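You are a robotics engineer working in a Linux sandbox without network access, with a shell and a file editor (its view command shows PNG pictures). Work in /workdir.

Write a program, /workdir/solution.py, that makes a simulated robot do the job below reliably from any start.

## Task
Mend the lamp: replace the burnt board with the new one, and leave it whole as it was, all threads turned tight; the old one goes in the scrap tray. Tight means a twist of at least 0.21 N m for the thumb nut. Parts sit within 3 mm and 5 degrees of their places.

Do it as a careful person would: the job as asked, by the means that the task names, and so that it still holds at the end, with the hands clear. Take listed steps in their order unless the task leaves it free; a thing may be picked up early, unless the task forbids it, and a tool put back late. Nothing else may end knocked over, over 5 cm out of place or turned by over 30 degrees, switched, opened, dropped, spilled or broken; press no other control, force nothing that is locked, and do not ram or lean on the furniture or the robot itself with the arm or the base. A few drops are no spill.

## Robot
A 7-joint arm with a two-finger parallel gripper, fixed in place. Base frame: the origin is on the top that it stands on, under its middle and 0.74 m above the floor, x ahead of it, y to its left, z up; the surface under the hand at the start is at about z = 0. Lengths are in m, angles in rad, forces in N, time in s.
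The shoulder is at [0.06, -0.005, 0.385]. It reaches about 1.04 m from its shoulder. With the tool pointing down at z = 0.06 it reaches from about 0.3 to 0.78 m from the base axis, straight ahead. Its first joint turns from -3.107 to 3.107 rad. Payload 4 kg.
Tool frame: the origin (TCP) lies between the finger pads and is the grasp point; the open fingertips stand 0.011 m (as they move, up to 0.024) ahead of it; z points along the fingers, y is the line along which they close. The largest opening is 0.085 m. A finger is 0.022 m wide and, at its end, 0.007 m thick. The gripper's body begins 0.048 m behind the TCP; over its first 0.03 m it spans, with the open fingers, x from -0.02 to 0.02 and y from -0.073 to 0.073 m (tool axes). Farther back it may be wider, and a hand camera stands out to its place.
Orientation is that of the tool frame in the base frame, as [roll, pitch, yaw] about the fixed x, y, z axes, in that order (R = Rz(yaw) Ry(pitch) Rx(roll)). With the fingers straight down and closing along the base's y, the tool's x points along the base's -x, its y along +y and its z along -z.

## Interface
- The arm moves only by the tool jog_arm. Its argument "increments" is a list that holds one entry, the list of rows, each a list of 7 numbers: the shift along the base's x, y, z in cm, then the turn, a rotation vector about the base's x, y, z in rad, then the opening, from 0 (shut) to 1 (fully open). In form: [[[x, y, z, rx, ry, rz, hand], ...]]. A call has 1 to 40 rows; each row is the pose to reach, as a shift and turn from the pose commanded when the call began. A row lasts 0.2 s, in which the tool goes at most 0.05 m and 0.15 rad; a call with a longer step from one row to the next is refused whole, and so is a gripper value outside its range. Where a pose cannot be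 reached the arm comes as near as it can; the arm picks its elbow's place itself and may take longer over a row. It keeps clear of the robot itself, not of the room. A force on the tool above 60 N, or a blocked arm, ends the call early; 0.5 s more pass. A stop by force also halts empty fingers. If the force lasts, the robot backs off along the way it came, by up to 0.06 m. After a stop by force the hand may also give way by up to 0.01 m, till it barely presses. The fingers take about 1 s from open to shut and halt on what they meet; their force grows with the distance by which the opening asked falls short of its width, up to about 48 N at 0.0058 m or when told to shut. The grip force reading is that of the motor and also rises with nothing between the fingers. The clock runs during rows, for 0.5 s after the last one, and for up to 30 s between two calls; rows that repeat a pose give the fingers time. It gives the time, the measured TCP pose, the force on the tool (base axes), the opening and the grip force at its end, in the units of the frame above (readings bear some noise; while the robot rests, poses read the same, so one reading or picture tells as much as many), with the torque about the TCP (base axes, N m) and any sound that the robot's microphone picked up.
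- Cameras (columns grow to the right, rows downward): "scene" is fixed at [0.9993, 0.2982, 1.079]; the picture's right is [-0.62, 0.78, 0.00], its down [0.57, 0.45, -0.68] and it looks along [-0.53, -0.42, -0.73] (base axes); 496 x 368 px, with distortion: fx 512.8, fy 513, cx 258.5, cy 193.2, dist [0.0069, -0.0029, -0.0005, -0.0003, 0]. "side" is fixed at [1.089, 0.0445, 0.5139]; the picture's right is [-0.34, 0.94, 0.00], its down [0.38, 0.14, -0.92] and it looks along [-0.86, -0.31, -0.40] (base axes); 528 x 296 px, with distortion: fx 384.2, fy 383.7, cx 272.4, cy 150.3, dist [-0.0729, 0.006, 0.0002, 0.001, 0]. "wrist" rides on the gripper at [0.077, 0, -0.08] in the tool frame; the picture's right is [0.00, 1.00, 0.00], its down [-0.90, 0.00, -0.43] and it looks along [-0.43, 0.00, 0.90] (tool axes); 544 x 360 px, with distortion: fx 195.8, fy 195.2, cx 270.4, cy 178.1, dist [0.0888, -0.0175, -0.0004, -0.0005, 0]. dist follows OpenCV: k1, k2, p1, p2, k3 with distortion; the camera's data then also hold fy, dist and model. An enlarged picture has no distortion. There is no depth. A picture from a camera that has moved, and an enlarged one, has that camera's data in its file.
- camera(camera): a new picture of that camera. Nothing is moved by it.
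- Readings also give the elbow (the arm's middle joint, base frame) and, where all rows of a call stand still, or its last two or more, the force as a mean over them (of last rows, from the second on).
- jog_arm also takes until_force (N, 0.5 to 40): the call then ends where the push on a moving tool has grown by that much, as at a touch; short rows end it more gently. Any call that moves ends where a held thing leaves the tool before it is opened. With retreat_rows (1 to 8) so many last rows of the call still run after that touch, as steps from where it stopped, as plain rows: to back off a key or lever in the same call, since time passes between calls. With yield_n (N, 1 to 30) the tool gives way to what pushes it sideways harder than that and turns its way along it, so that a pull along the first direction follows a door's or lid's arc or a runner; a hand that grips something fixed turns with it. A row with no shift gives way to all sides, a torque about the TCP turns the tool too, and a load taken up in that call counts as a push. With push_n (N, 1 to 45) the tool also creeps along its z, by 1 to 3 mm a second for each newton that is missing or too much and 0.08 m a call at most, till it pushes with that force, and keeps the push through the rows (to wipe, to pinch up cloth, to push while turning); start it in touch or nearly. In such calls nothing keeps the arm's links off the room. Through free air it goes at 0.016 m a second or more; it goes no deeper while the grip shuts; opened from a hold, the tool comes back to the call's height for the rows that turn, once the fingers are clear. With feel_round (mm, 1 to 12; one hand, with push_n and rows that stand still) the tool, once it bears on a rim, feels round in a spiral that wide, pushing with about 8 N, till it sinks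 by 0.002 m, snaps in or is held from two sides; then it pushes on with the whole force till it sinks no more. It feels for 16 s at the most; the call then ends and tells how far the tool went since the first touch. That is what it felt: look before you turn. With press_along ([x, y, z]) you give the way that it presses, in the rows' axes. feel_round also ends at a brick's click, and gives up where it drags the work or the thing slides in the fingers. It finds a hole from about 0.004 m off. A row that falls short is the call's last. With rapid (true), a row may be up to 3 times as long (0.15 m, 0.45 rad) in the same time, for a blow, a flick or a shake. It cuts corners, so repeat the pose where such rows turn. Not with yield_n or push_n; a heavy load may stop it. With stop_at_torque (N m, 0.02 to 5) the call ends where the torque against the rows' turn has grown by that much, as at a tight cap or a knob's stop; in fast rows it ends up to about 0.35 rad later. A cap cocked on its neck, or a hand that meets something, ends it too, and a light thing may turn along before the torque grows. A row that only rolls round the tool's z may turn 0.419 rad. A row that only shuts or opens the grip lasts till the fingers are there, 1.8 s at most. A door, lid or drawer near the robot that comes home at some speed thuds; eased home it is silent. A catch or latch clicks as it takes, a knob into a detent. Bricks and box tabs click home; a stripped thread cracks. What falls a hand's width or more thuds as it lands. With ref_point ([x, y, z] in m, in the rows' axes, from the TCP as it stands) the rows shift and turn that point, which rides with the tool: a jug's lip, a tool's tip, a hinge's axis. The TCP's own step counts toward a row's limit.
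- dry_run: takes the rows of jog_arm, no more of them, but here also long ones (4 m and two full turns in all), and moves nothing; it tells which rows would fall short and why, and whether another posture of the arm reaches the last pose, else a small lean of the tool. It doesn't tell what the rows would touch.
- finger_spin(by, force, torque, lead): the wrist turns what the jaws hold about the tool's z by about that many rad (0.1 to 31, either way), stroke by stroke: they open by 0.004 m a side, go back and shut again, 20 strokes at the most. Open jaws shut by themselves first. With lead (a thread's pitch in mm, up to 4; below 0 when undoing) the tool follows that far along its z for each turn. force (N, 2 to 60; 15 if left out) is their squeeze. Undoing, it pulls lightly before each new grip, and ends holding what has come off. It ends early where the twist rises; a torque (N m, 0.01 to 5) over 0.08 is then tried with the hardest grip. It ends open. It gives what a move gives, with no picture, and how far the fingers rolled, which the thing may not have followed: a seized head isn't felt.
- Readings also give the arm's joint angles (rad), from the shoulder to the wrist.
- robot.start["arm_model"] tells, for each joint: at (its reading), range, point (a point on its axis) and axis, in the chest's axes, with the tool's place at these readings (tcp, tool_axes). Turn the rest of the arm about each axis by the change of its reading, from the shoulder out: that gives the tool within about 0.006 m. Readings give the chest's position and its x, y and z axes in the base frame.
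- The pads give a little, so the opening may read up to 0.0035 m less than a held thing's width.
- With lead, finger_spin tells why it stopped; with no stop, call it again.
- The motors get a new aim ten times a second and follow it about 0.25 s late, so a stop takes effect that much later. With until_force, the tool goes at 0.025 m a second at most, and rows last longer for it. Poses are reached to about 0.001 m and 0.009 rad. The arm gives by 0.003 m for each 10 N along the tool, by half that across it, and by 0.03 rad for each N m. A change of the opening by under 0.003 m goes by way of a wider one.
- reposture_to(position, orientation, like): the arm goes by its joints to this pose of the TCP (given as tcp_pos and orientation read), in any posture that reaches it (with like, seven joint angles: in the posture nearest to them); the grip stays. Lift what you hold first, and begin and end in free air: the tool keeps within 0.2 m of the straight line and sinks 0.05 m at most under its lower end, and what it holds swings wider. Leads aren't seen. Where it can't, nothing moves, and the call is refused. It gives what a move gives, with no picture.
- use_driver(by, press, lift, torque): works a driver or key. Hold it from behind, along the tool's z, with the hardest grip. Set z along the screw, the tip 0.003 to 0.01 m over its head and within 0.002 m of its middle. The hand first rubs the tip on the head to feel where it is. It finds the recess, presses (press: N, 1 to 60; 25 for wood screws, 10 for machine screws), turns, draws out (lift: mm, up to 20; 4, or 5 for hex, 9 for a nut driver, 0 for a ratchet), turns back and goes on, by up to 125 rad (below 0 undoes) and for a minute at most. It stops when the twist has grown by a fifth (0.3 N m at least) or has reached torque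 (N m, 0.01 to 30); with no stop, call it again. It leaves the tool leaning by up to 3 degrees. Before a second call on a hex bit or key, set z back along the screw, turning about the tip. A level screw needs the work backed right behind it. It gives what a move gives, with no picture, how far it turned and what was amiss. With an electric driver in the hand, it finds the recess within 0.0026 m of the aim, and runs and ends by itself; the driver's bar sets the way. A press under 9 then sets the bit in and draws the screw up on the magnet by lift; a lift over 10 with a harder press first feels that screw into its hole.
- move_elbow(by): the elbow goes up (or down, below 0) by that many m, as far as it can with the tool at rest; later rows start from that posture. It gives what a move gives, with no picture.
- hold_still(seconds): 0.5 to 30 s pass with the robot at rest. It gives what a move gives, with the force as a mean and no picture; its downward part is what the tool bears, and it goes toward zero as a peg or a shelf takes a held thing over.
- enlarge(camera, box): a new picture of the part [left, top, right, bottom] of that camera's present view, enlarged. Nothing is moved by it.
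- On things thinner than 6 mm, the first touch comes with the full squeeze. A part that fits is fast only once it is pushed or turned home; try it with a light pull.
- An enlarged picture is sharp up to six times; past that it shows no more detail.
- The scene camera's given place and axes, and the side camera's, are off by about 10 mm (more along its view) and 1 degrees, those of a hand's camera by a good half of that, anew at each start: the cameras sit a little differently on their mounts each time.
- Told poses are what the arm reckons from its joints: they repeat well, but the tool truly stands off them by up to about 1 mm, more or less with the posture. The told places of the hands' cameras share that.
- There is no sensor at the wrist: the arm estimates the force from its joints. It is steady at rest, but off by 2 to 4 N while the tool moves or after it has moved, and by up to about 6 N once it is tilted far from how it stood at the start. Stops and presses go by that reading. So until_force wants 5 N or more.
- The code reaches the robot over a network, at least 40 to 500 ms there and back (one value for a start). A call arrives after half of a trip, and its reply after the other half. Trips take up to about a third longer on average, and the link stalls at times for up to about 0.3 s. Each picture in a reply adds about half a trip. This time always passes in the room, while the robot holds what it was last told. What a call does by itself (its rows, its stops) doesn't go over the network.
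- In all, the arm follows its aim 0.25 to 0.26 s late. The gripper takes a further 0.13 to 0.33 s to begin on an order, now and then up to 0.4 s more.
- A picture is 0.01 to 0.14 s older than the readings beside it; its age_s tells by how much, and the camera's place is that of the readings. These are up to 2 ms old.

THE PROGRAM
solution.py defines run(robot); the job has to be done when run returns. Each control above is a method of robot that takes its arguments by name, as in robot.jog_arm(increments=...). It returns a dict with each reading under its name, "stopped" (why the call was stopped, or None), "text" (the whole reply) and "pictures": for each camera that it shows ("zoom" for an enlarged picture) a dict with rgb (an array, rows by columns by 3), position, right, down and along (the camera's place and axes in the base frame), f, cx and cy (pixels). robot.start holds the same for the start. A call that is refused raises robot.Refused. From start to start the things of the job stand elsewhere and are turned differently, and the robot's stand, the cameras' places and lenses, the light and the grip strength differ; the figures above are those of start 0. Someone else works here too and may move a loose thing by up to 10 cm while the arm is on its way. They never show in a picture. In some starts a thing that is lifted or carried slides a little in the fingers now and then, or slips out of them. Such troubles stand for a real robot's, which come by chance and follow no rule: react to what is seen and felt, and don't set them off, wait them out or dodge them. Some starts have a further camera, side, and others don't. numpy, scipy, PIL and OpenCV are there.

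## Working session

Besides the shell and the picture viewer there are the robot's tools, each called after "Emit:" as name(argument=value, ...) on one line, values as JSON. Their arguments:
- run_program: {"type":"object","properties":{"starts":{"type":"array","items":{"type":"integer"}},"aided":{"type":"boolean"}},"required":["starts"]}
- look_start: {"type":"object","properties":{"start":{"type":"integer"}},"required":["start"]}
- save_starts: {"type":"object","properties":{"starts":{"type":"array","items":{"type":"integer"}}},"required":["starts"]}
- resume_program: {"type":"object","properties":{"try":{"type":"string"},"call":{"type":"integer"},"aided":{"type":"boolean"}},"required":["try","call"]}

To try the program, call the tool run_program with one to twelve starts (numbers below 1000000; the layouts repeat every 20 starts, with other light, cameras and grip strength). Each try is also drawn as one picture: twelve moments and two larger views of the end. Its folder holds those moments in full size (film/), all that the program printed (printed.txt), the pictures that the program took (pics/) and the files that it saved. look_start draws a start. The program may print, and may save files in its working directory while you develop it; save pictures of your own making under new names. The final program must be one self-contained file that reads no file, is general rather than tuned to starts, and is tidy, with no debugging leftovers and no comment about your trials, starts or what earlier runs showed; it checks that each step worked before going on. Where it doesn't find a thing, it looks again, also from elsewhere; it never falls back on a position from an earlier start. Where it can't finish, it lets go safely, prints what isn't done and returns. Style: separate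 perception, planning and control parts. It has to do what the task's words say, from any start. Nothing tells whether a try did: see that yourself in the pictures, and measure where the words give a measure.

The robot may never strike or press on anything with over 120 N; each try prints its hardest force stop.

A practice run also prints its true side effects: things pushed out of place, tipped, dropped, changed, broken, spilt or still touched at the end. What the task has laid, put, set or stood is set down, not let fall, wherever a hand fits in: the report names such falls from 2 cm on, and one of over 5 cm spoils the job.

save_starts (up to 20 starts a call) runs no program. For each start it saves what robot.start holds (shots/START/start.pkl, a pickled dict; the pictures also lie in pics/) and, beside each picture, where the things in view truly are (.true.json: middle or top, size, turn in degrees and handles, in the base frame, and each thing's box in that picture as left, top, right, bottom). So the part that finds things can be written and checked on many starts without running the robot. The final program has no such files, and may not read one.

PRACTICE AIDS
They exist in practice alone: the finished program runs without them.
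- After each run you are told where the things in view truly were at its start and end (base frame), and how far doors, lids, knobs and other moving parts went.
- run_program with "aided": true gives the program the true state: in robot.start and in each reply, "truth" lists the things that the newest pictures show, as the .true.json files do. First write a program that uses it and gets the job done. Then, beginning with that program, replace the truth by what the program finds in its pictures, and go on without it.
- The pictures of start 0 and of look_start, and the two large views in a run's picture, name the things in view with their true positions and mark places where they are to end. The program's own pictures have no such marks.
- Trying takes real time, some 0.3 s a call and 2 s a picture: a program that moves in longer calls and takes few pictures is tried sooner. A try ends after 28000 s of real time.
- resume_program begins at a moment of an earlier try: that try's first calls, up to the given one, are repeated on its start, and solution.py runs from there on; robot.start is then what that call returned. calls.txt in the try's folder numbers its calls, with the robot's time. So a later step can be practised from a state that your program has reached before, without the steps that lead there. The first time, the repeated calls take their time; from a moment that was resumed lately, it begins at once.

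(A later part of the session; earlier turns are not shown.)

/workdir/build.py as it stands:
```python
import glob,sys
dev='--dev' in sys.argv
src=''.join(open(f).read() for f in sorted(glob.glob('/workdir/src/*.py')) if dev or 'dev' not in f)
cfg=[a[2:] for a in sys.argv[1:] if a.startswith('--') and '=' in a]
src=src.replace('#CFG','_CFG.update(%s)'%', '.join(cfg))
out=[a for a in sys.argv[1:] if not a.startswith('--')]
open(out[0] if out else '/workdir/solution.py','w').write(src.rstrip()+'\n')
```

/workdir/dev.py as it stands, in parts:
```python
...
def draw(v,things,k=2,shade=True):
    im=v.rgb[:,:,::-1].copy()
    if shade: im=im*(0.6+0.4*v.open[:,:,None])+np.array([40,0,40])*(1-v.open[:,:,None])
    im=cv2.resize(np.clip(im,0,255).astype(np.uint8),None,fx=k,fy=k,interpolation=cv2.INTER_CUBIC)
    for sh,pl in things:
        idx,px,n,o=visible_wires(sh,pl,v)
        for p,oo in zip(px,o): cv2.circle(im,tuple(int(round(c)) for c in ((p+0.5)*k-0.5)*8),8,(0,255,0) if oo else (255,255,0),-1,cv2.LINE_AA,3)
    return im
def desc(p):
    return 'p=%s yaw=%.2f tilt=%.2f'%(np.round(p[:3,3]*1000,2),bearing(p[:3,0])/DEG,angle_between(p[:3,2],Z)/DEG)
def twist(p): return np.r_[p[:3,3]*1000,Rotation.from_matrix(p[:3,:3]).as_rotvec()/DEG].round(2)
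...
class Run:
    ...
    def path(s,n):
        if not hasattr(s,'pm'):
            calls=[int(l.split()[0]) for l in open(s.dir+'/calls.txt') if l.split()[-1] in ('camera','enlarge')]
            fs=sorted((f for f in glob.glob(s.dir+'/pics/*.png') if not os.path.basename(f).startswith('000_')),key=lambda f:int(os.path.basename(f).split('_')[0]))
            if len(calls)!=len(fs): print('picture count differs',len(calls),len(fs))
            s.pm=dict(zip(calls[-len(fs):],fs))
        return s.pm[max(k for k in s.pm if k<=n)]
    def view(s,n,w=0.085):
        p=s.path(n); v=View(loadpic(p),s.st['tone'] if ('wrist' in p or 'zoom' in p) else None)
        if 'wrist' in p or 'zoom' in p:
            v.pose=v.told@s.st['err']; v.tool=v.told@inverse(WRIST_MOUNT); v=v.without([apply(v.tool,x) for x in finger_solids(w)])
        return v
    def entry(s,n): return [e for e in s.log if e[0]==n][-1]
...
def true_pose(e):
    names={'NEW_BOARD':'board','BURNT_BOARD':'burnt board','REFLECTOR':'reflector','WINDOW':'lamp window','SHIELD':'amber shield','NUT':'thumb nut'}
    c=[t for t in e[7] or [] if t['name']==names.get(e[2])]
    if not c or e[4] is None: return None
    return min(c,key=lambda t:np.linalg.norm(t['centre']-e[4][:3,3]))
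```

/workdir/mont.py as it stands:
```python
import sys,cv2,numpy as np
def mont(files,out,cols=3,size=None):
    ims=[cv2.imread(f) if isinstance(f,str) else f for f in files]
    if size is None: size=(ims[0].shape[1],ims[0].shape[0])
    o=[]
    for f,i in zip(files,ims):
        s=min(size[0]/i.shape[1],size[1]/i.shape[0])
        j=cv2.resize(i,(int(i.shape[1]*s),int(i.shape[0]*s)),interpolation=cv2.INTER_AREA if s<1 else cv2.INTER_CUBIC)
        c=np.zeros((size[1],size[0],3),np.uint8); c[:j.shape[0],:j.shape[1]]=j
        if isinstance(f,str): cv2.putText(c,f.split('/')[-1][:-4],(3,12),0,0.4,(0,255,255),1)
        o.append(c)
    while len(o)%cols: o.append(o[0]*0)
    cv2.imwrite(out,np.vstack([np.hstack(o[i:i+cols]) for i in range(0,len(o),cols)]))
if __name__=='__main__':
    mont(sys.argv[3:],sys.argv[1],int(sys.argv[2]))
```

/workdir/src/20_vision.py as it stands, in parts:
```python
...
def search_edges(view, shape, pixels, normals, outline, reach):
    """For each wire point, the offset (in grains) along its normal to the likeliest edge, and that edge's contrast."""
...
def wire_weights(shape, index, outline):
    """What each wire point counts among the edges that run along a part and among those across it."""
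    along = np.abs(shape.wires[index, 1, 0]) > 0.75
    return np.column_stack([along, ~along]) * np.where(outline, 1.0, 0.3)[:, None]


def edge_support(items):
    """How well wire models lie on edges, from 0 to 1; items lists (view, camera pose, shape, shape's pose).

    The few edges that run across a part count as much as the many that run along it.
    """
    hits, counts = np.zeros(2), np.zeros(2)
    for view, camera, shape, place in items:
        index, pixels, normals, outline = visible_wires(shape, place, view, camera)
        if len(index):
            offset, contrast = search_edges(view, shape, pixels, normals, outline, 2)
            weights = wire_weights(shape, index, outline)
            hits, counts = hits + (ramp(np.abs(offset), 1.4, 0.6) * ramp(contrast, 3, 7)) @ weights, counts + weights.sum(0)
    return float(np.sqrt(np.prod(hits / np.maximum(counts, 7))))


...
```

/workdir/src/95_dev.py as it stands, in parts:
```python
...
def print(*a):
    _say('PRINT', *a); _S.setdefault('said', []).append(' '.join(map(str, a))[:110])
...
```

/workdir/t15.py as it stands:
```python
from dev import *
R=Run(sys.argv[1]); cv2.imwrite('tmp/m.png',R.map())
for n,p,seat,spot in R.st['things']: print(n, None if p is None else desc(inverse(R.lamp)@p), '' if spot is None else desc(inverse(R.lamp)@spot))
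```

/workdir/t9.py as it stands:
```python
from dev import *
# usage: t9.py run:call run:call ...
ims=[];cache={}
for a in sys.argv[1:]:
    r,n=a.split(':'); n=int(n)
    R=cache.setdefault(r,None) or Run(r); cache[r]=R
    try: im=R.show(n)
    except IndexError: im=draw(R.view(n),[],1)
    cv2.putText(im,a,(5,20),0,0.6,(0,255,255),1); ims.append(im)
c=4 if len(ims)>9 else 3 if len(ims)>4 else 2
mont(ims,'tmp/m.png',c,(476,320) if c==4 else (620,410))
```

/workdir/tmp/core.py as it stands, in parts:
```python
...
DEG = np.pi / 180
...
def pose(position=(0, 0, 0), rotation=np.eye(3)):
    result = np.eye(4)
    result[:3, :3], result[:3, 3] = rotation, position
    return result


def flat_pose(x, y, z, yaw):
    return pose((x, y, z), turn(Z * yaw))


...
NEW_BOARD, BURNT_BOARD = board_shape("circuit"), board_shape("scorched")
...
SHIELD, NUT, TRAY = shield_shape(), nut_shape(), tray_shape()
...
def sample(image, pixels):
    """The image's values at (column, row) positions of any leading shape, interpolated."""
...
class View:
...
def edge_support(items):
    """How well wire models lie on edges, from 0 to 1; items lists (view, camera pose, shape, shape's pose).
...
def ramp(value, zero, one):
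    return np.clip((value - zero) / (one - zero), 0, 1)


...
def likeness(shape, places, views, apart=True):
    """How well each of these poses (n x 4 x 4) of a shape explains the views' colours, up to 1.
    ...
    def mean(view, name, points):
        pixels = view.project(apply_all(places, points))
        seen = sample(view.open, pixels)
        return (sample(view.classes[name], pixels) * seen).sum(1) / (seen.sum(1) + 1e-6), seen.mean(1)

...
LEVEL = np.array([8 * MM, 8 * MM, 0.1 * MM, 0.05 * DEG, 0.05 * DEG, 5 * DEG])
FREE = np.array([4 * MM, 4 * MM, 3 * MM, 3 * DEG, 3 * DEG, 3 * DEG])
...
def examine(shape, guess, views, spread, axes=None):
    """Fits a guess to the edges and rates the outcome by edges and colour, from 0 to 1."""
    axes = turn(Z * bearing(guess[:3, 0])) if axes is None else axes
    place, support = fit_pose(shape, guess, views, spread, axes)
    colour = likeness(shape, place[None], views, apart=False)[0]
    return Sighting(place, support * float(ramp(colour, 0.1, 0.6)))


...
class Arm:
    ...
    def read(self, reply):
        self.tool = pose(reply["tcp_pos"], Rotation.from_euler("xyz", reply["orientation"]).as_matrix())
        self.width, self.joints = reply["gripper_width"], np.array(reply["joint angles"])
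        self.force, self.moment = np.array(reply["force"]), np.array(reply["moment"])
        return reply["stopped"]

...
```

```bash
cd /workdir && f(){ awk -F'[][ ]' -v a=$2 -v b=$3 '$2>=a && $2<=b' runs/019_start$1/log.txt | sed -e 's/stopped in row/r/; s/the force on the tool changed by as much a*/F/; s/jog_arm//' | grep -v -E "armed" | cut -c1-220; }; f 21 258 305; echo; f 23 115 170; echo; f 38 100 200 | head -30;  grep -A1 -E "no longer" runs/019_start*/log.txt -B2 | grep -E "confirm" | cut -c1-200
```

```text
[258 460s]    confirm WINDOW (326.7 379.6 93.2 y44.7 t0.1) q0.92 err [-0.3 -0.4  0.2] yaw -0.3 true tilt 0 
[267 473s]      {'until_force': 16} r 8: the held thing left the tool; the commande [] z135.7 F [-0.9, 0.0, 1.1] Mz 0.17 w 0.0
[267 473s] PRINT Trying again: the thing slipped out of the fingers.
[267 473s] recover  q [ 0.9  0.7 -0.1  1.8  0.1  0.6 -0.3]
[268 475s] hunt window  q [ 0.9  0.6 -0.1  1.8  0.1  0.8 -0.3]
[268 475s] study window [0.326 0.38  0.   ] {'close': False} q [ 0.9  0.6 -0.1  1.8  0.1  0.8 -0.3]
[278 493s]    -> (['(326.3 379.8 93.1 y44.6 t0.2) q0.95', '(326.3 379.8 93.1 y-135.4 t0.4) q0.87', '(326.3 379.8 93.0 y-135.4 t0.5) q0.87'], 'err [-0.7 -0.2  0.1] yaw -0.4 true tilt 0')
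[278 493s] study window [0.326 0.38  0.093] {'close': True} q [ 0.6  0.6 -0.5  1.7  0.4  0.9  0.9]
[287 522s]    -> (['(326.2 379.7 93.2 y44.7 t0.1) q0.94', '(326.2 379.7 93.2 y44.7 t0.1) q0.87', '(326.2 379.7 93.2 y-135.3 t0.1) q0.87'], 'err [-0.8 -0.3  0.2] yaw -0.3 true tilt 0')
[287 522s] take window (326.2 379.7 110.9 y44.7 t179.9) 0.07  q [ 1.1  0.6  0.2  1.7 -0.2  0.8 -1.1]
[291 541s]    confirm WINDOW (326.5 380.1 93.2 y44.7 t0.1) q0.91 err [-0.5  0.1  0.2] yaw -0.3 true tilt 0 
[299 553s]    find_in_hand WINDOW (326.4 380.0 127.3 y44.4 t0.4) q0.92 err [-0.6 -1.   0.3] yaw -0.6 true tilt 0 from (326.7 380.6 127.4 y44.7 t0.1)
[299 553s]    -> grip x-0.0 y0.2 z17.6 pitch 0.6 w0.0479
[302 558s]    find_in_hand WINDOW (421.7 283.5 20.4 y44.9 t0.3) q0.95 err [-0.3 -0.5 -0.6] yaw -0.1 true tilt 1 from (421.2 282.8 20.5 y44.9 t0.3)
[302 558s]    -> grip x0.8 y0.1 z17.7 pitch 0.5 w0.0479
[304 561s]      {'until_force': 6.0} r 5: F [] z24.0 F [0.0, -1.0, 0.0] Mz 0.1 w 0.0479

[123 256s]    find_in_hand NUT (435.4 185.3 129.9 y-0.7 t0.2) q0.83 err [ 0.4 -0.7 -0.1] yaw 22.3 true tilt 1 from (435.1 186.4 130.6 y-0.7 t0.2)
[123 256s]    -> grip x-0.6 y-0.5 z18.0 pitch 0.2 w0.0276
[124 263s]      {} r 24: the held thing left the tool; the command [] z43.1 F [0.2, -1.5, 1.0] Mz 0.12 w 0.0
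[124 263s] PRINT Trying again: the thing slipped out of the fingers.
[124 263s] recover  q [ 0.7  1.   0.2  1.6 -0.3  0.6 -0.1]
[125 265s] hunt first thumb nut  q [ 0.8  0.9  0.2  1.6 -0.3  0.7 -0.1]
[125 265s] study first thumb nut [0.489 0.306 0.   ] {'close': False} q [ 0.8  0.9  0.2  1.6 -0.3  0.7 -0.1]
[135 285s]    -> (['(515.4 304.1 10.0 y-134.8 t0.0) q0.97', '(516.9 301.9 11.9 y-147.5 t49.0) q0.76', '(516.0 314.7 13.6 y23.4 t90.0) q0.63'], 'err [0.4 0.1 0. ] yaw 4.2 true tilt 0')
[135 285s] study first thumb nut [0.515 0.304 0.01 ] {'close': True} q [ 0.6  0.7 -0.1  1.5  0.1  1.   1.1]
[147 305s]    -> (['(515.0 303.5 10.0 y-163.8 t0.0) q0.87', '(515.1 303.4 10.0 y-86.3 t0.0) q0.84', '(512.8 302.5 11.9 y118.2 t49.0) q0.78'], 'err [ 0.  -0.5  0. ] yaw -24.8 true tilt 0')
[151 314s]    confirm NUT (264.8 186.9 113.0 y-0.3 t0.0) q0.95 err [-0.2 -0.1 -0. ] yaw -0.3 true tilt 0 
[151 314s] take second thumb nut (264.8 186.9 129.1 y29.7 t180.0) 0.05  q [ 1.1  0.3  0.5  2.3 -0.3  0.6 -0.4]
[156 321s]    confirm NUT (264.5 186.4 113.0 y-0.3 t0.0) q0.88 err [-0.5 -0.6 -0. ] yaw -0.3 true tilt 0 
[159 327s] unscrew second thumb nut  q [ 0.8  0.5  0.1  2.4 -0.3  0.2  0.1]

[107 212s]      {'until_force': 6.0} r 2: F [] z135.3 F [-1.4, -0.7, -0.7] Mz -0.03 w 0.0275
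[118 228s]    find_in_hand NUT (535.4 -186.6 130.0 y-0.1 t0.0) q0.86 err [ 0.4 -0.6  0. ] yaw 9.9 true tilt 1 from (535.2 -185.9 130.2 y-0.1 t0.0)
[118 228s]    -> grip x-0.5 y0.2 z16.5 pitch -0.0 w0.0275
[122 235s]    find_in_hand NUT (645.5 -201.6 23.0 y-120.0 t0.6) q0.76 err [-0.5  0.4 -0. ] yaw 10.0 true tilt 1 from (645.2 -201.7 23.3 y-120.0 t0.3)
[122 235s]    -> grip x-0.4 y-0.1 z16.8 pitch 0.4 w0.0275
[123 237s]      {'until_force': 6.0} r 6: F [] z26.5 F [-0.3, 0.7, 0.2] Mz 0.05 w 0.0275
[125 240s]    -> ('let go at (645.2 -201.7 10.0 y-119.9 t0.0)', 'tool (645.8 -202.0 61.5 y-35.3 t179.6)')
[130 246s]    confirm NUT (646.6 -202.2 10.0 y-119.9 t0.0) q0.75 err [-0.4 -0.2  0. ] yaw 10.1 true tilt 0 
[133 247s]    confirm NUT (646.6 -202.2 10.0 y-119.9 t0.0) q0.82 err [-0.4 -0.2  0. ] yaw 10.1 true tilt 0 
[133 247s] take first thumb nut (650.9 -194.6 28.4 y60.1 t150.0) 0.05  q [-0.3  1.  -0.   1.1  0.   1.   0.3]
[138 254s]    confirm NUT (647.1 -202.1 10.0 y-119.9 t0.0) q0.88 err [ 0.1 -0.1 -0. ] yaw 10.1 true tilt 0 
[148 265s]    find_in_hand NUT (647.0 -204.0 24.2 y-120.0 t0.0) q0.87 err [-1.  -1.  -0.8] yaw 11.0 true tilt 0 from (647.6 -202.5 24.6 y-120.0 t0.1)
[148 265s]    -> grip x-0.2 y0.2 z21.7 pitch -29.9 w0.0272
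[152 274s]    find_in_hand NUT (694.9 -185.8 27.3 y-68.7 t90.2) q0.82 err [-0.1  0.2 -2.7] yaw 52.3 true tilt 90 from (695.4 -186.2 28.2 y-64.3 t90.2)
[152 274s]    -> grip x-1.4 y0.1 z21.7 pitch -29.9 w0.0272
[153 277s]      {'until_force': 6.0} r 7: F [] z22.9 F [0.1, 0.1, -0.3] Mz 0.07 w 0.0272
[155 279s]    -> ('let go at (695.2 -186.7 13.8 y78.5 t90.0)', 'tool (679.6 -177.1 57.9 y-29.8 t119.7)')
[155 279s] hunt first thumb nut  q [ 0.3  1.3  0.6  1.9 -0.3 -0.9 -0.7]
[155 279s] study first thumb nut [ 0.695 -0.187  0.   ] {'close': False} q [ 0.3  1.3  0.6  1.9 -0.3 -0.9 -0.7]
[165 297s]    -> (['(197.7 -65.0 10.0 y12.4 t0.0) q0.67', '(689.7 -180.9 11.9 y54.4 t49.0) q0.66', '(209.2 137.8 13.9 y-101.4 t90.0) q0.66'], 'err [-167.3  122.  -103. ] yaw 12.4 true tilt 0')
[165 297s] study first thumb nut [ 0.198 -0.065  0.01 ] {'close': True} q [-0.4  1.  -0.3  0.8  0.3  1.3  1.1]
[177 324s]    -> (['(168.3 -85.3 13.8 y-171.0 t90.0) q0.75', '(159.2 -82.9 12.0 y145.9 t49.0) q0.74', '(162.5 -80.2 10.0 y-141.9 t0.0) q0.74'], 'err [-196.7  101.7  -99.2] yaw 9.0 true tilt 0')
[177 324s] Traceback (most recent call last):
[177 324s] end; real 269 s
runs/019_start20/log.txt-[356 746s]    confirm NEW_BOARD (506.0 -300.0 8.9 y-128.3 t0.0) q0.00 err [83.  52.  -0.1] yaw -12.3 true tilt 0 from (489.8 -324.7 8.8 y-126.9 t0.1)
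runs/019_start24/log.txt-[432 851s]    confirm REFLECTOR (301.8 -362.5 7.0 y29.8 t0.2) q0.06 err [43.8 -1.5 -0. ] yaw -0.2 true tilt 0 from (325.1 -352.2 7.0 y29.2 t0.0)
runs/019_start30/log.txt-[391 695s]    confirm WINDOW (673.8 -33.6 6.0 y58.8 t0.0) q0.00 err [-95.2 -62.6  -0. ] yaw -0.2 true tilt 0 from (695.8 1.0 6.0 y59.6 t0.0)
runs/019_start36/log.txt-[410 691s]    confirm WINDOW (190.0 579.2 6.0 y45.3 t0.0) q0.00 err [-75.  -61.8  -1. ] yaw 0.3 true tilt 0 
```

```bash
cd /workdir && grep -E "camera|enlarge" runs/019_start38/calls.txt | awk '$1>=155' | tr '\n' ';'; python3 - <<'E'
from dev import *
R=Run('019_start38')
e=R.entry(165); e2=R.entry(177)
calls=[int(l.split()[0]) for l in open(R.dir+'/calls.txt') if l.split()[-1] in ('camera','enlarge') and int(l.split()[0])>155]
ims=[]
for n in calls:
    v=R.view(n); f=(e if n<=165 else e2)[3]['found']
    im=draw(v,[(NUT,p) for p,q in f[:3]],1); cv2.putText(im,str(n),(5,20),0,0.6,(0,255,255),1); ims.append(im)
mont(ims[:9],'tmp/m.png',3,(620,410))
print([(desc(p),round(q,2)) for p,q in e[3]['found'][:8]])
E
```

```text
159 286.2 s camera;162 291.5 s camera;165 296.8 s camera;168 313.6 s camera;169 313.8 s enlarge;172 318.6 s camera;173 318.7 s enlarge;176 323.8 s camera;177 323.9 s enlarge;[('p=[197.65 -65.04  10.  ] yaw=12.39 tilt=0.00', 0.67), ('p=[ 689.7 -180.9   11.9] yaw=54.35 tilt=49.00', 0.66), ('p=[209.23 137.75  13.89] yaw=-101.41 tilt=90.02', 0.66), ('p=[ 692.85 -183.08   10.  ] yaw=-52.18 tilt=0.00', 0.66), ('p=[163.71 -72.68  10.  ] yaw=-34.00 tilt=180.00', 0.64), ('p=[188.51 -74.07  13.85] yaw=-119.61 tilt=90.00', 0.61), ('p=[192.14 -74.    18.11] yaw=75.10 tilt=57.87', 0.59), ('p=[183.37 -72.47  11.9 ] yaw=71.47 tilt=49.00', 0.57)]
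```

View /workdir/tmp/m.png

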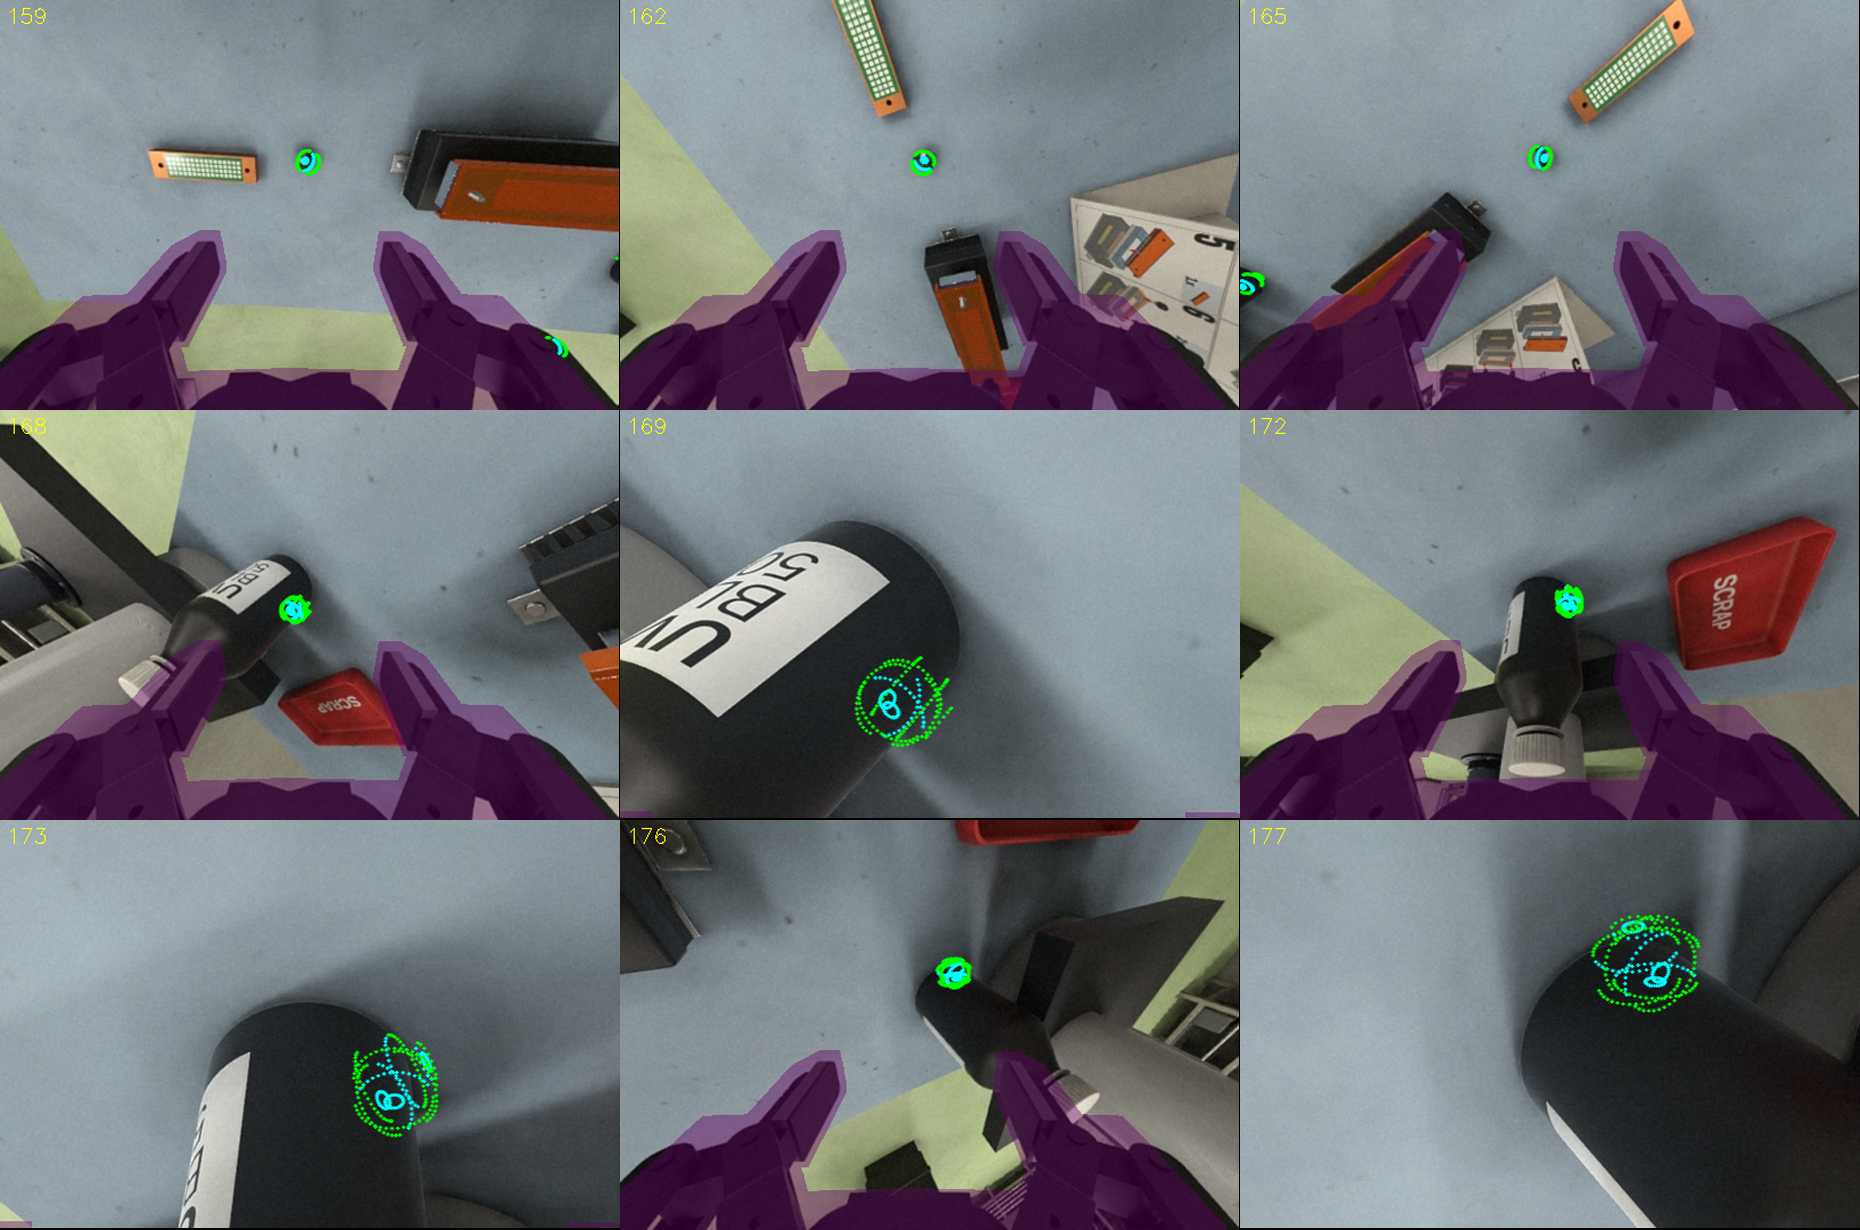

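```bash
cd /workdir && python3 - <<'E'
from dev import *
for run,calls in (('019_start38',(168,169)),('019_start21',(731,732)),('019_start23',(122,123)),('019_start30',(728,729)),('019_start20',(748,749)),('019_start25',(782,783)),('019_start31',(138,139))):
  R=Run(run)
  for n in calls:
    v=R.view(n); g=v.grain; ys,xs=np.mgrid[5:v.rgb.shape[0]-5:2,5:v.rgb.shape[1]-5:2]; px=np.stack([xs,ys],-1).astype(float)+0.3
    c=np.linalg.norm(sample(v.shades,px+(g*.5,0))-sample(v.shades,px-(g*.5,0)),axis=-1); L=sample(cv2.GaussianBlur(v.rgb.mean(2),(0,0),2),px)
    print(run,n,v.rgb.shape,'grain %.1f'%g,[(lo,round(float(np.median(c[(L>lo)&(L<hi)])),1)) for lo,hi in ((0,30),(30,60),(60,100),(100,160),(160,255)) if ((L>lo)&(L<hi)).sum()>200],'all %.1f'%np.median(c))
E
cat bench.py | head -50
```

```text
019_start38 168 (360, 544, 3) grain 1.0 [(0, 4.3), (30, 3.8), (60, 3.7), (100, 1.9), (160, 1.8)] all 2.5
019_start38 169 (358, 544, 3) grain 2.1 [(0, 4.7), (30, 4.6), (60, 4.1), (100, 2.7), (160, 2.3)] all 3.0
019_start21 731 (360, 544, 3) grain 1.0 [(0, 2.5), (30, 3.3), (60, 3.4), (100, 1.2), (160, 1.0)] all 1.6
019_start21 732 (358, 544, 3) grain 2.1 [(30, 5.7), (60, 3.0), (100, 1.4), (160, 1.3)] all 1.7
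019_start23 122 (360, 544, 3) grain 1.0 [(0, 4.8), (30, 5.0), (60, 4.0), (100, 2.1), (160, 1.8)] all 2.8
019_start23 123 (358, 544, 3) grain 2.2 [(0, 8.5), (30, 5.3), (60, 4.6), (100, 4.9), (160, 2.3)] all 3.6
019_start30 728 (360, 544, 3) grain 1.0 [(0, 1.9), (30, 3.4), (60, 4.0), (100, 1.1), (160, 0.9)] all 1.4
019_start30 729 (358, 544, 3) grain 2.1 [(30, 5.0), (60, 2.4), (100, 1.3), (160, 1.0)] all 1.3
019_start20 748 (360, 544, 3) grain 1.0 [(0, 4.4), (30, 5.9), (60, 3.3), (100, 2.0)] all 2.7
019_start20 749 (358, 544, 3) grain 2.1 [(0, 5.9), (30, 5.5), (60, 5.5), (100, 2.5)] all 3.1
019_start25 782 (360, 544, 3) grain 1.0 [(0, 3.2), (30, 5.1), (60, 3.1), (100, 1.5), (160, 1.3)] all 2.1
019_start25 783 (358, 544, 3) grain 2.1 [(0, 4.7), (30, 4.7), (60, 4.0), (100, 1.9), (160, 1.6)] all 2.2
019_start31 138 (360, 544, 3) grain 1.0 [(0, 2.1), (30, 2.7), (60, 2.4), (100, 1.0), (160, 0.9)] all 1.5
019_start31 139 (358, 544, 3) grain 2.1 [(0, 3.6), (30, 3.1), (60, 2.4), (100, 2.2), (160, 1.0)] all 1.6
from dev import *
import multiprocessing as mp
def collect(r):
    R=Run(r); out=[]; seen_false=False
    for e in R.log:
        if e[1] not in('confirm','find_in_hand'): continue
        t=true_pose(e)
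        if t is None or np.linalg.norm(t['centre']-e[3][:3,3])>0.012 or (t.get('tilt') or 0)>20: continue
        out.append((e,t))
    return R,out[:60]
def work(r):
    R,items=collect(r); res=[]; rng=np.random.default_rng(0)
    for e,t in items:
        sh=getattr(core,e[2]); v=R.view(e[0],e[6]); g=e[3]
        if e[1]=='confirm' and angle_between(g[:3,2],Z)>0.01 and not sh.round: g=flat_pose(*g[:2,3],t['centre'][2],bearing(g[:3,0]))
        row=[r,e[0],e[1],e[2]]
        for k in range(2):
            if e[1]=='confirm':
                gg=g if k==0 else moved(g,np.r_[rng.uniform(-1,1,2)*((4,4) if sh.round else (15,3))*MM,0,0,0,rng.uniform(-2,2)*DEG],g[:3,:3])
                s=confirm(sh,gg,[v],not(sh.round and g[2,3]>0.114))
            else:
                gg=g if k==0 else moved(g,np.r_[rng.uniform(-1,1)*(4 if sh.round else 10)*MM,0,rng.uniform(-4,0)*MM,0,rng.uniform(-6,6)*DEG,0],v.tool[:3,:3])
                s=find_in_hand(sh,gg,v,v.tool)
            row+=[s.quality,np.linalg.norm(s.pose[:3,3]-t['centre'])*1000+(0 if sh.round else abs(angle_between(s.pose[:3,2],Z)/DEG-(t.get('tilt') or 0)))]
        neg=moved(g,np.r_[0.05*(1 if sh.round else 1.2),0.0 if k else 0.0,0,0,0,0],g[:3,:3])
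        row.append(confirm(sh,neg,[v],True).quality if e[1]=='confirm' else 0)
        res.append(row)
    return res
if __name__=='__main__':
    runs=sys.argv[1:] or ['014_start%d'%s for s in (0,2,3,4,5,6,8,9,16)]
    with mp.Pool(2) as p: res=sum(p.map(work,runs),[])
    pickle.dump(res,open('tmp/bench.pkl','wb'))
    for key in sorted({(r[2],r[3]) for r in res}):
        a=np.array([r[4:] for r in res if (r[2],r[3])==key])
        print('%-13s%-12s n%3d q min/10/50 %s err 50/90/max %s | pert q10 %.2f bad %d | neg max %.2f'%(*key,len(a),np.percentile(a[:,0],[0,10,50]).round(2),np.percentile(a[:,1],[50,90,100]).round(1),np.percentile(a[:,2],10),((a[:,3]>4)|(a[:,2]<.5)).sum(),a[:,4].max()))
    print(' '.join('%s:%d(%s q%.2f e%.1f)'%(r[0][4:],r[1],r[3][:3],r[4],r[5]) for r in res if r[4]<0.6 or r[5]>4)[:1500])
```

```bash
cd /workdir && time python3 bench.py 019_start20 019_start21 019_start23 019_start25 019_start30 019_start31 > tmp/b0.txt; cat tmp/b0.txt; python3 - <<'E'
p='src/20_vision.py'; s=open(p).read()
s=s.replace('''            offset, contrast = search_edges(view, shape, pixels, normals, outline, 2)
            weights = wire_weights(shape, index, outline)
            hits, counts = hits + (ramp(np.abs(offset), 1.4, 0.6) * ramp(contrast, 3, 7)) @ weights, counts + weights.sum(0)
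''','''            offset, contrast = search_edges(view, shape, pixels, normals, outline, 2)
            above_grain = ramp(contrast * sample(view.shades, pixels).mean(1) / 220, 3, 7)
            weights = wire_weights(shape, index, outline)
            hits, counts = hits + (ramp(np.abs(offset), 1.4, 0.6) * above_grain) @ weights, counts + weights.sum(0)
''')
open(p,'w').write(s)
E
python3 bench.py 019_start20 019_start21 019_start23 019_start25 019_start30 019_start31
```

```text
confirm      BURNT_BOARD  n 18 q min/10/50 [0.73 0.77 0.84] err 50/90/max [1.4 2.1 3.2] | pert q10 0.72 bad 2 | neg max 0.75
confirm      NEW_BOARD    n 32 q min/10/50 [0.65 0.83 0.89] err 50/90/max [ 1.5  5.1 11.6] | pert q10 0.74 bad 2 | neg max 0.70
confirm      NUT          n 64 q min/10/50 [0.4  0.81 0.9 ] err 50/90/max [1.2 1.7 2.5] | pert q10 0.82 bad 1 | neg max 0.73
confirm      REFLECTOR    n 36 q min/10/50 [0.76 0.79 0.88] err 50/90/max [1.1 1.7 4.6] | pert q10 0.79 bad 1 | neg max 0.89
confirm      SHIELD       n 35 q min/10/50 [0.84 0.9  0.96] err 50/90/max [0.8 1.5 1.8] | pert q10 0.90 bad 0 | neg max 0.97
confirm      WINDOW       n 37 q min/10/50 [0.88 0.9  0.95] err 50/90/max [0.7 1.8 2. ] | pert q10 0.90 bad 0 | neg max 0.85
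find_in_hand BURNT_BOARD  n 12 q min/10/50 [0.77 0.83 0.84] err 50/90/max [2.1 3.  9.7] | pert q10 0.71 bad 4 | neg max 0.00
find_in_hand NEW_BOARD    n 20 q min/10/50 [0.77 0.82 0.87] err 50/90/max [2.2 4.  5.7] | pert q10 0.81 bad 4 | neg max 0.00
find_in_hand NUT          n 36 q min/10/50 [0.74 0.81 0.83] err 50/90/max [1.3 2.  2.5] | pert q10 0.76 bad 0 | neg max 0.00
find_in_hand REFLECTOR    n 24 q min/10/50 [0.74 0.8  0.87] err 50/90/max [1.5 2.2 2.4] | pert q10 0.80 bad 0 | neg max 0.00
find_in_hand SHIELD       n 22 q min/10/50 [0.43 0.48 0.97] err 50/90/max [1.3 1.8 2.1] | pert q10 0.46 bad 5 | neg max 0.00
find_in_hand WINDOW       n 24 q min/10/50 [0.89 0.9  0.93] err 50/90/max [1.3 1.9 2.4] | pert q10 0.90 bad 0 | neg max 0.00
start20:337(BUR q0.84 e9.7) start21:385(NEW q0.84 e4.4) start23:628(NUT q0.40 e0.9) start25:250(SHI q0.47 e1.4) start25:253(SHI q0.50 e0.8) start25:352(NEW q0.79 e11.6) start25:386(NEW q0.84 e5.7) start25:421(NEW q0.83 e6.0) start25:445(NEW q0.84 e5.7) start25:449(NEW q0.88 e5.1) start25:469(NEW q0.84 e5.1) start31:322(SHI q0.46 e0.8) start31:325(SHI q0.49 e2.1) start31:361(REF q0.92 e4.6) start31:543(SHI q0.49 e1.6) start31:546(SHI q0.43 e1.5)
confirm      BURNT_BOARD  n 18 q min/10/50 [0.65 0.7  0.83] err 50/90/max [1.4 2.1 3.2] | pert q10 0.65 bad 2 | neg max 0.70
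confirm      NEW_BOARD    n 32 q min/10/50 [0.65 0.83 0.89] err 50/90/max [ 1.5  5.1 11.6] | pert q10 0.74 bad 2 | neg max 0.67
confirm      NUT          n 64 q min/10/50 [0.4 0.8 0.9] err 50/90/max [1.2 1.7 2.5] | pert q10 0.82 bad 1 | neg max 0.65
confirm      REFLECTOR    n 36 q min/10/50 [0.76 0.78 0.88] err 50/90/max [1.1 1.7 4.6] | pert q10 0.78 bad 1 | neg max 0.88
confirm      SHIELD       n 35 q min/10/50 [0.84 0.9  0.96] err 50/90/max [0.8 1.5 1.8] | pert q10 0.90 bad 0 | neg max 0.97
confirm      WINDOW       n 37 q min/10/50 [0.84 0.89 0.95] err 50/90/max [0.7 1.8 2. ] | pert q10 0.89 bad 0 | neg max 0.85
find_in_hand BURNT_BOARD  n 12 q min/10/50 [0.73 0.77 0.83] err 50/90/max [2.1 2.9 3. ] | pert q10 0.64 bad 3 | neg max 0.00
find_in_hand NEW_BOARD    n 20 q min/10/50 [0.77 0.82 0.87] err 50/90/max [2.2 4.5 6.7] | pert q10 0.81 bad 4 | neg max 0.00
find_in_hand NUT          n 36 q min/10/50 [0.74 0.8  0.83] err 50/90/max [1.3 2.  2.5] | pert q10 0.74 bad 0 | neg max 0.00
find_in_hand REFLECTOR    n 24 q min/10/50 [0.74 0.8  0.87] err 50/90/max [1.5 2.2 2.4] | pert q10 0.80 bad 0 | neg max 0.00
find_in_hand SHIELD       n 22 q min/10/50 [0.43 0.47 0.96] err 50/90/max [1.3 1.8 2.1] | pert q10 0.46 bad 5 | neg max 0.00
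find_in_hand WINDOW       n 24 q min/10/50 [0.85 0.89 0.93] err 50/90/max [1.3 1.9 2.4] | pert q10 0.89 bad 0 | neg max 0.00
start21:385(NEW q0.83 e4.4) start23:628(NUT q0.40 e0.9) start25:250(SHI q0.46 e1.4) start25:253(SHI q0.50 e0.8) start25:352(NEW q0.79 e11.6) start25:383(NEW q0.87 e6.7) start25:386(NEW q0.84 e5.7) start25:421(NEW q0.83 e6.0) start25:445(NEW q0.84 e5.7) start25:449(NEW q0.88 e5.1) start25:469(NEW q0.84 e5.1) start31:322(SHI q0.46 e0.8) start31:325(SHI q0.49 e2.1) start31:361(REF q0.92 e4.6) start31:543(SHI q0.49 e1.6) start31:546(SHI q0.43 e1.5)
real	0m44.384s
user	1m12.280s
sys	0m6.033s
```

```bash
cd /workdir && grep -E "^\[(421|445|449|469|352) " runs/019_start25/log.txt | cut -c1-200; grep -E "^\[(62[0-9]|63[0-5]) " runs/019_start23/log.txt | cut -c1-200;  python3 t9.py 019_start23:628 019_start25:250 019_start31:546 019_start25:421 019_start25:445 019_start25:352
```

```text
[352 608s]    confirm NEW_BOARD (726.3 515.2 9.0 y-12.2 t0.0) q0.63 err [-0.7  3.2 -0. ] yaw -0.2 true tilt 0 
[352 608s] nudge new board  q [ 0.7  1.3  0.2  0.6 -0.2  0.9 -0.8]
[352 608s] PRINT Trying again: the new board lies where the hand cannot get at it.
[352 608s] recover  q [ 0.7  1.3  0.2  0.6 -0.2  0.9 -0.8]
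[421 722s]    confirm NEW_BOARD (521.2 256.4 67.5 y45.2 t2.4) q0.83 err [-0.8 -0.6  3.5] yaw 0.2 true tilt 0 
[421 722s] take new board (520.7 256.0 83.8 y45.2 t177.6) 0.058  q [ 0.1  0.9 -0.7  1.5  0.7  1.  -0.2]
[445 751s]    confirm NEW_BOARD (520.2 256.2 67.4 y44.8 t2.2) q0.84 err [-0.8  0.2  3.4] yaw -0.2 true tilt 0 
[445 751s] take new board (519.7 255.8 83.7 y44.8 t177.8) 0.058  q [ 0.1  0.9 -0.7  1.5  0.7  1.  -0.2]
[449 756s]    confirm NEW_BOARD (520.2 256.1 67.3 y44.6 t2.2) q0.87 err [-0.8  0.1  3.3] yaw -0.4 true tilt 0 
[469 779s]    confirm NEW_BOARD (520.9 256.6 66.9 y45.0 t1.9) q0.84 err [-1.1 -0.4  2.9] yaw 0.0 true tilt 0 
[628 1189s]    confirm NUT (126.7 370.8 10.0 y-60.3 t0.0) q0.40 err [-0.3  0.8  0. ] yaw 6.7 true tilt 0 
[632 1194s]    confirm NUT (126.2 370.4 10.0 y-60.3 t0.0) q0.94 err [-0.8  0.4  0. ] yaw 6.7 true tilt 0 
[632 1194s] take second thumb nut (126.2 370.4 26.1 y89.7 t180.0) 0.05  q [ 1.4  0.8 -0.   1.8  0.   0.7 -0.6]
```

View /workdir/tmp/m.png

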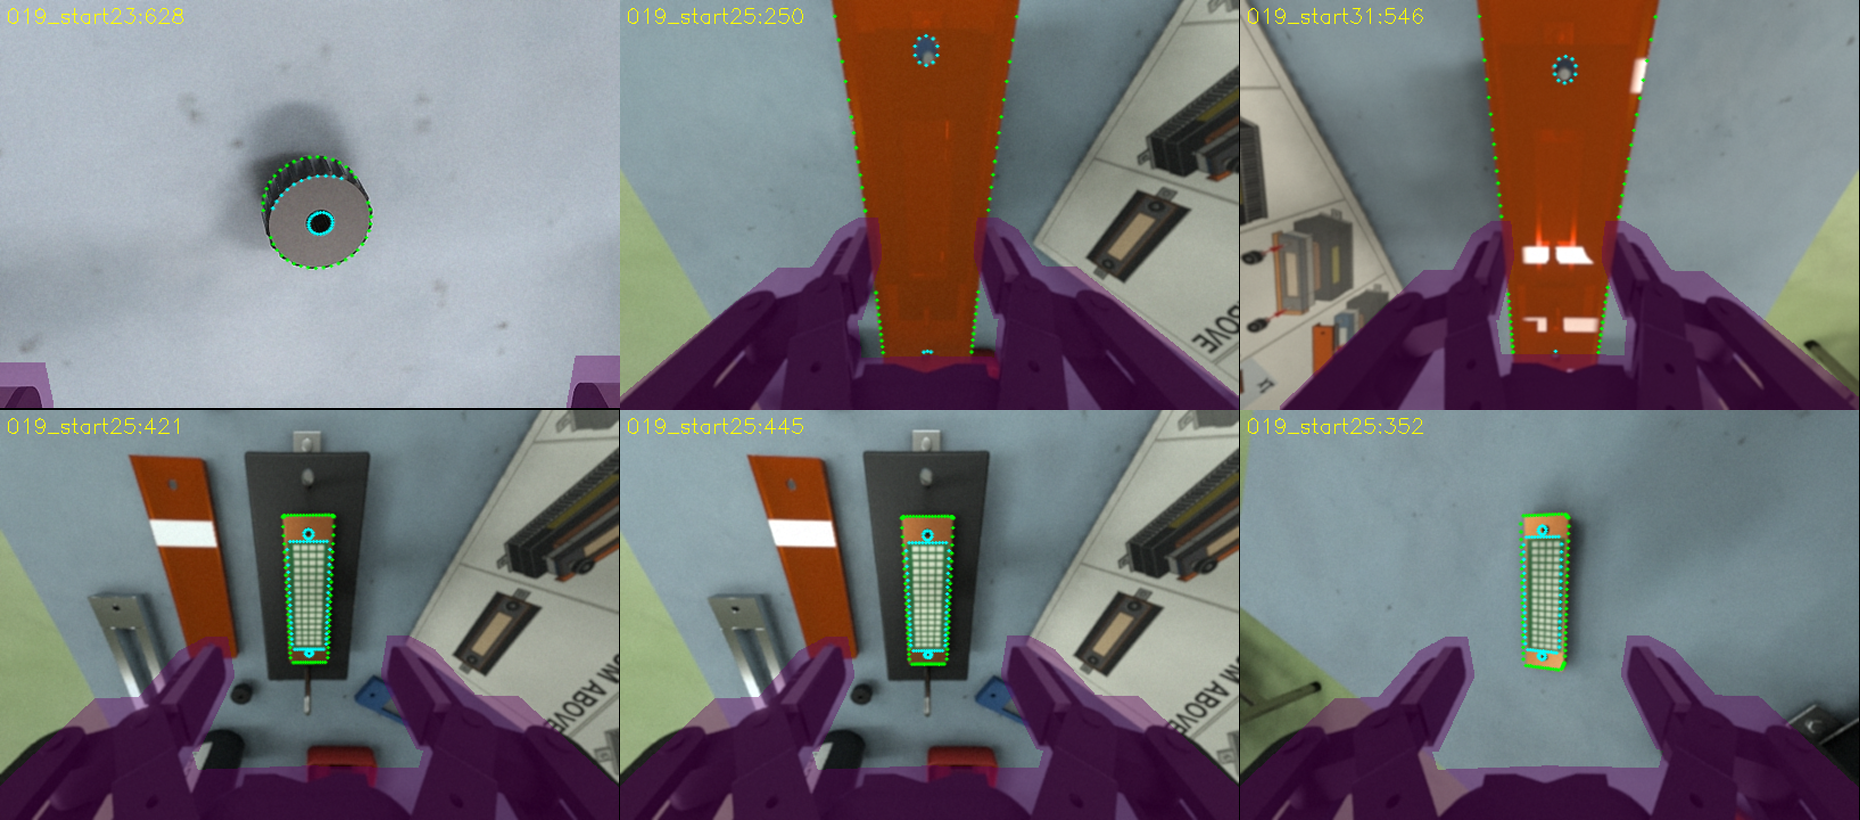

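```bash
cd /workdir && python3 - <<'E'
from dev import *
R=Run('019_start25'); e=R.entry(421); v=R.view(421,e[6]); t=true_pose(e)
s=examine(NEW_BOARD,e[3],[v],LEVEL); s2=examine(NEW_BOARD,e[3],[v],FREE)
tp=flat_pose(*t['centre'],45*DEG); s3=examine(NEW_BOARD,tp,[v],LEVEL/4)
ims=[]
for x in (s,s2,s3):
    print(desc(x.pose),x.quality,edge_support([(v,v.pose,NEW_BOARD,x.pose)]),likeness(NEW_BOARD,x.pose[None],[v],False))
    ims.append(draw(v,[(NEW_BOARD,x.pose)],5)[400:1250,1150:1550])
ims.append(draw(v,[],5)[400:1250,1150:1550])
cv2.imwrite('tmp/m.png',np.hstack(ims)); print(t['centre'], twist(R.st['err']))
E
```

```text
p=[521.47 256.37  63.99] yaw=45.12 tilt=0.00 0.6668734483818568 0.6668734483818568 [0.9878]
p=[521.23 256.44  67.47] yaw=45.24 tilt=2.43 0.8302986575335802 0.8302986575335802 [0.9217]
p=[521.48 256.38  64.  ] yaw=45.10 tilt=0.00 0.6664020520786316 0.6664020520786316 [0.988]
[0.522, 0.257, 0.064] [-0.21  7.21 -3.94  0.15  0.26  0.19]
```

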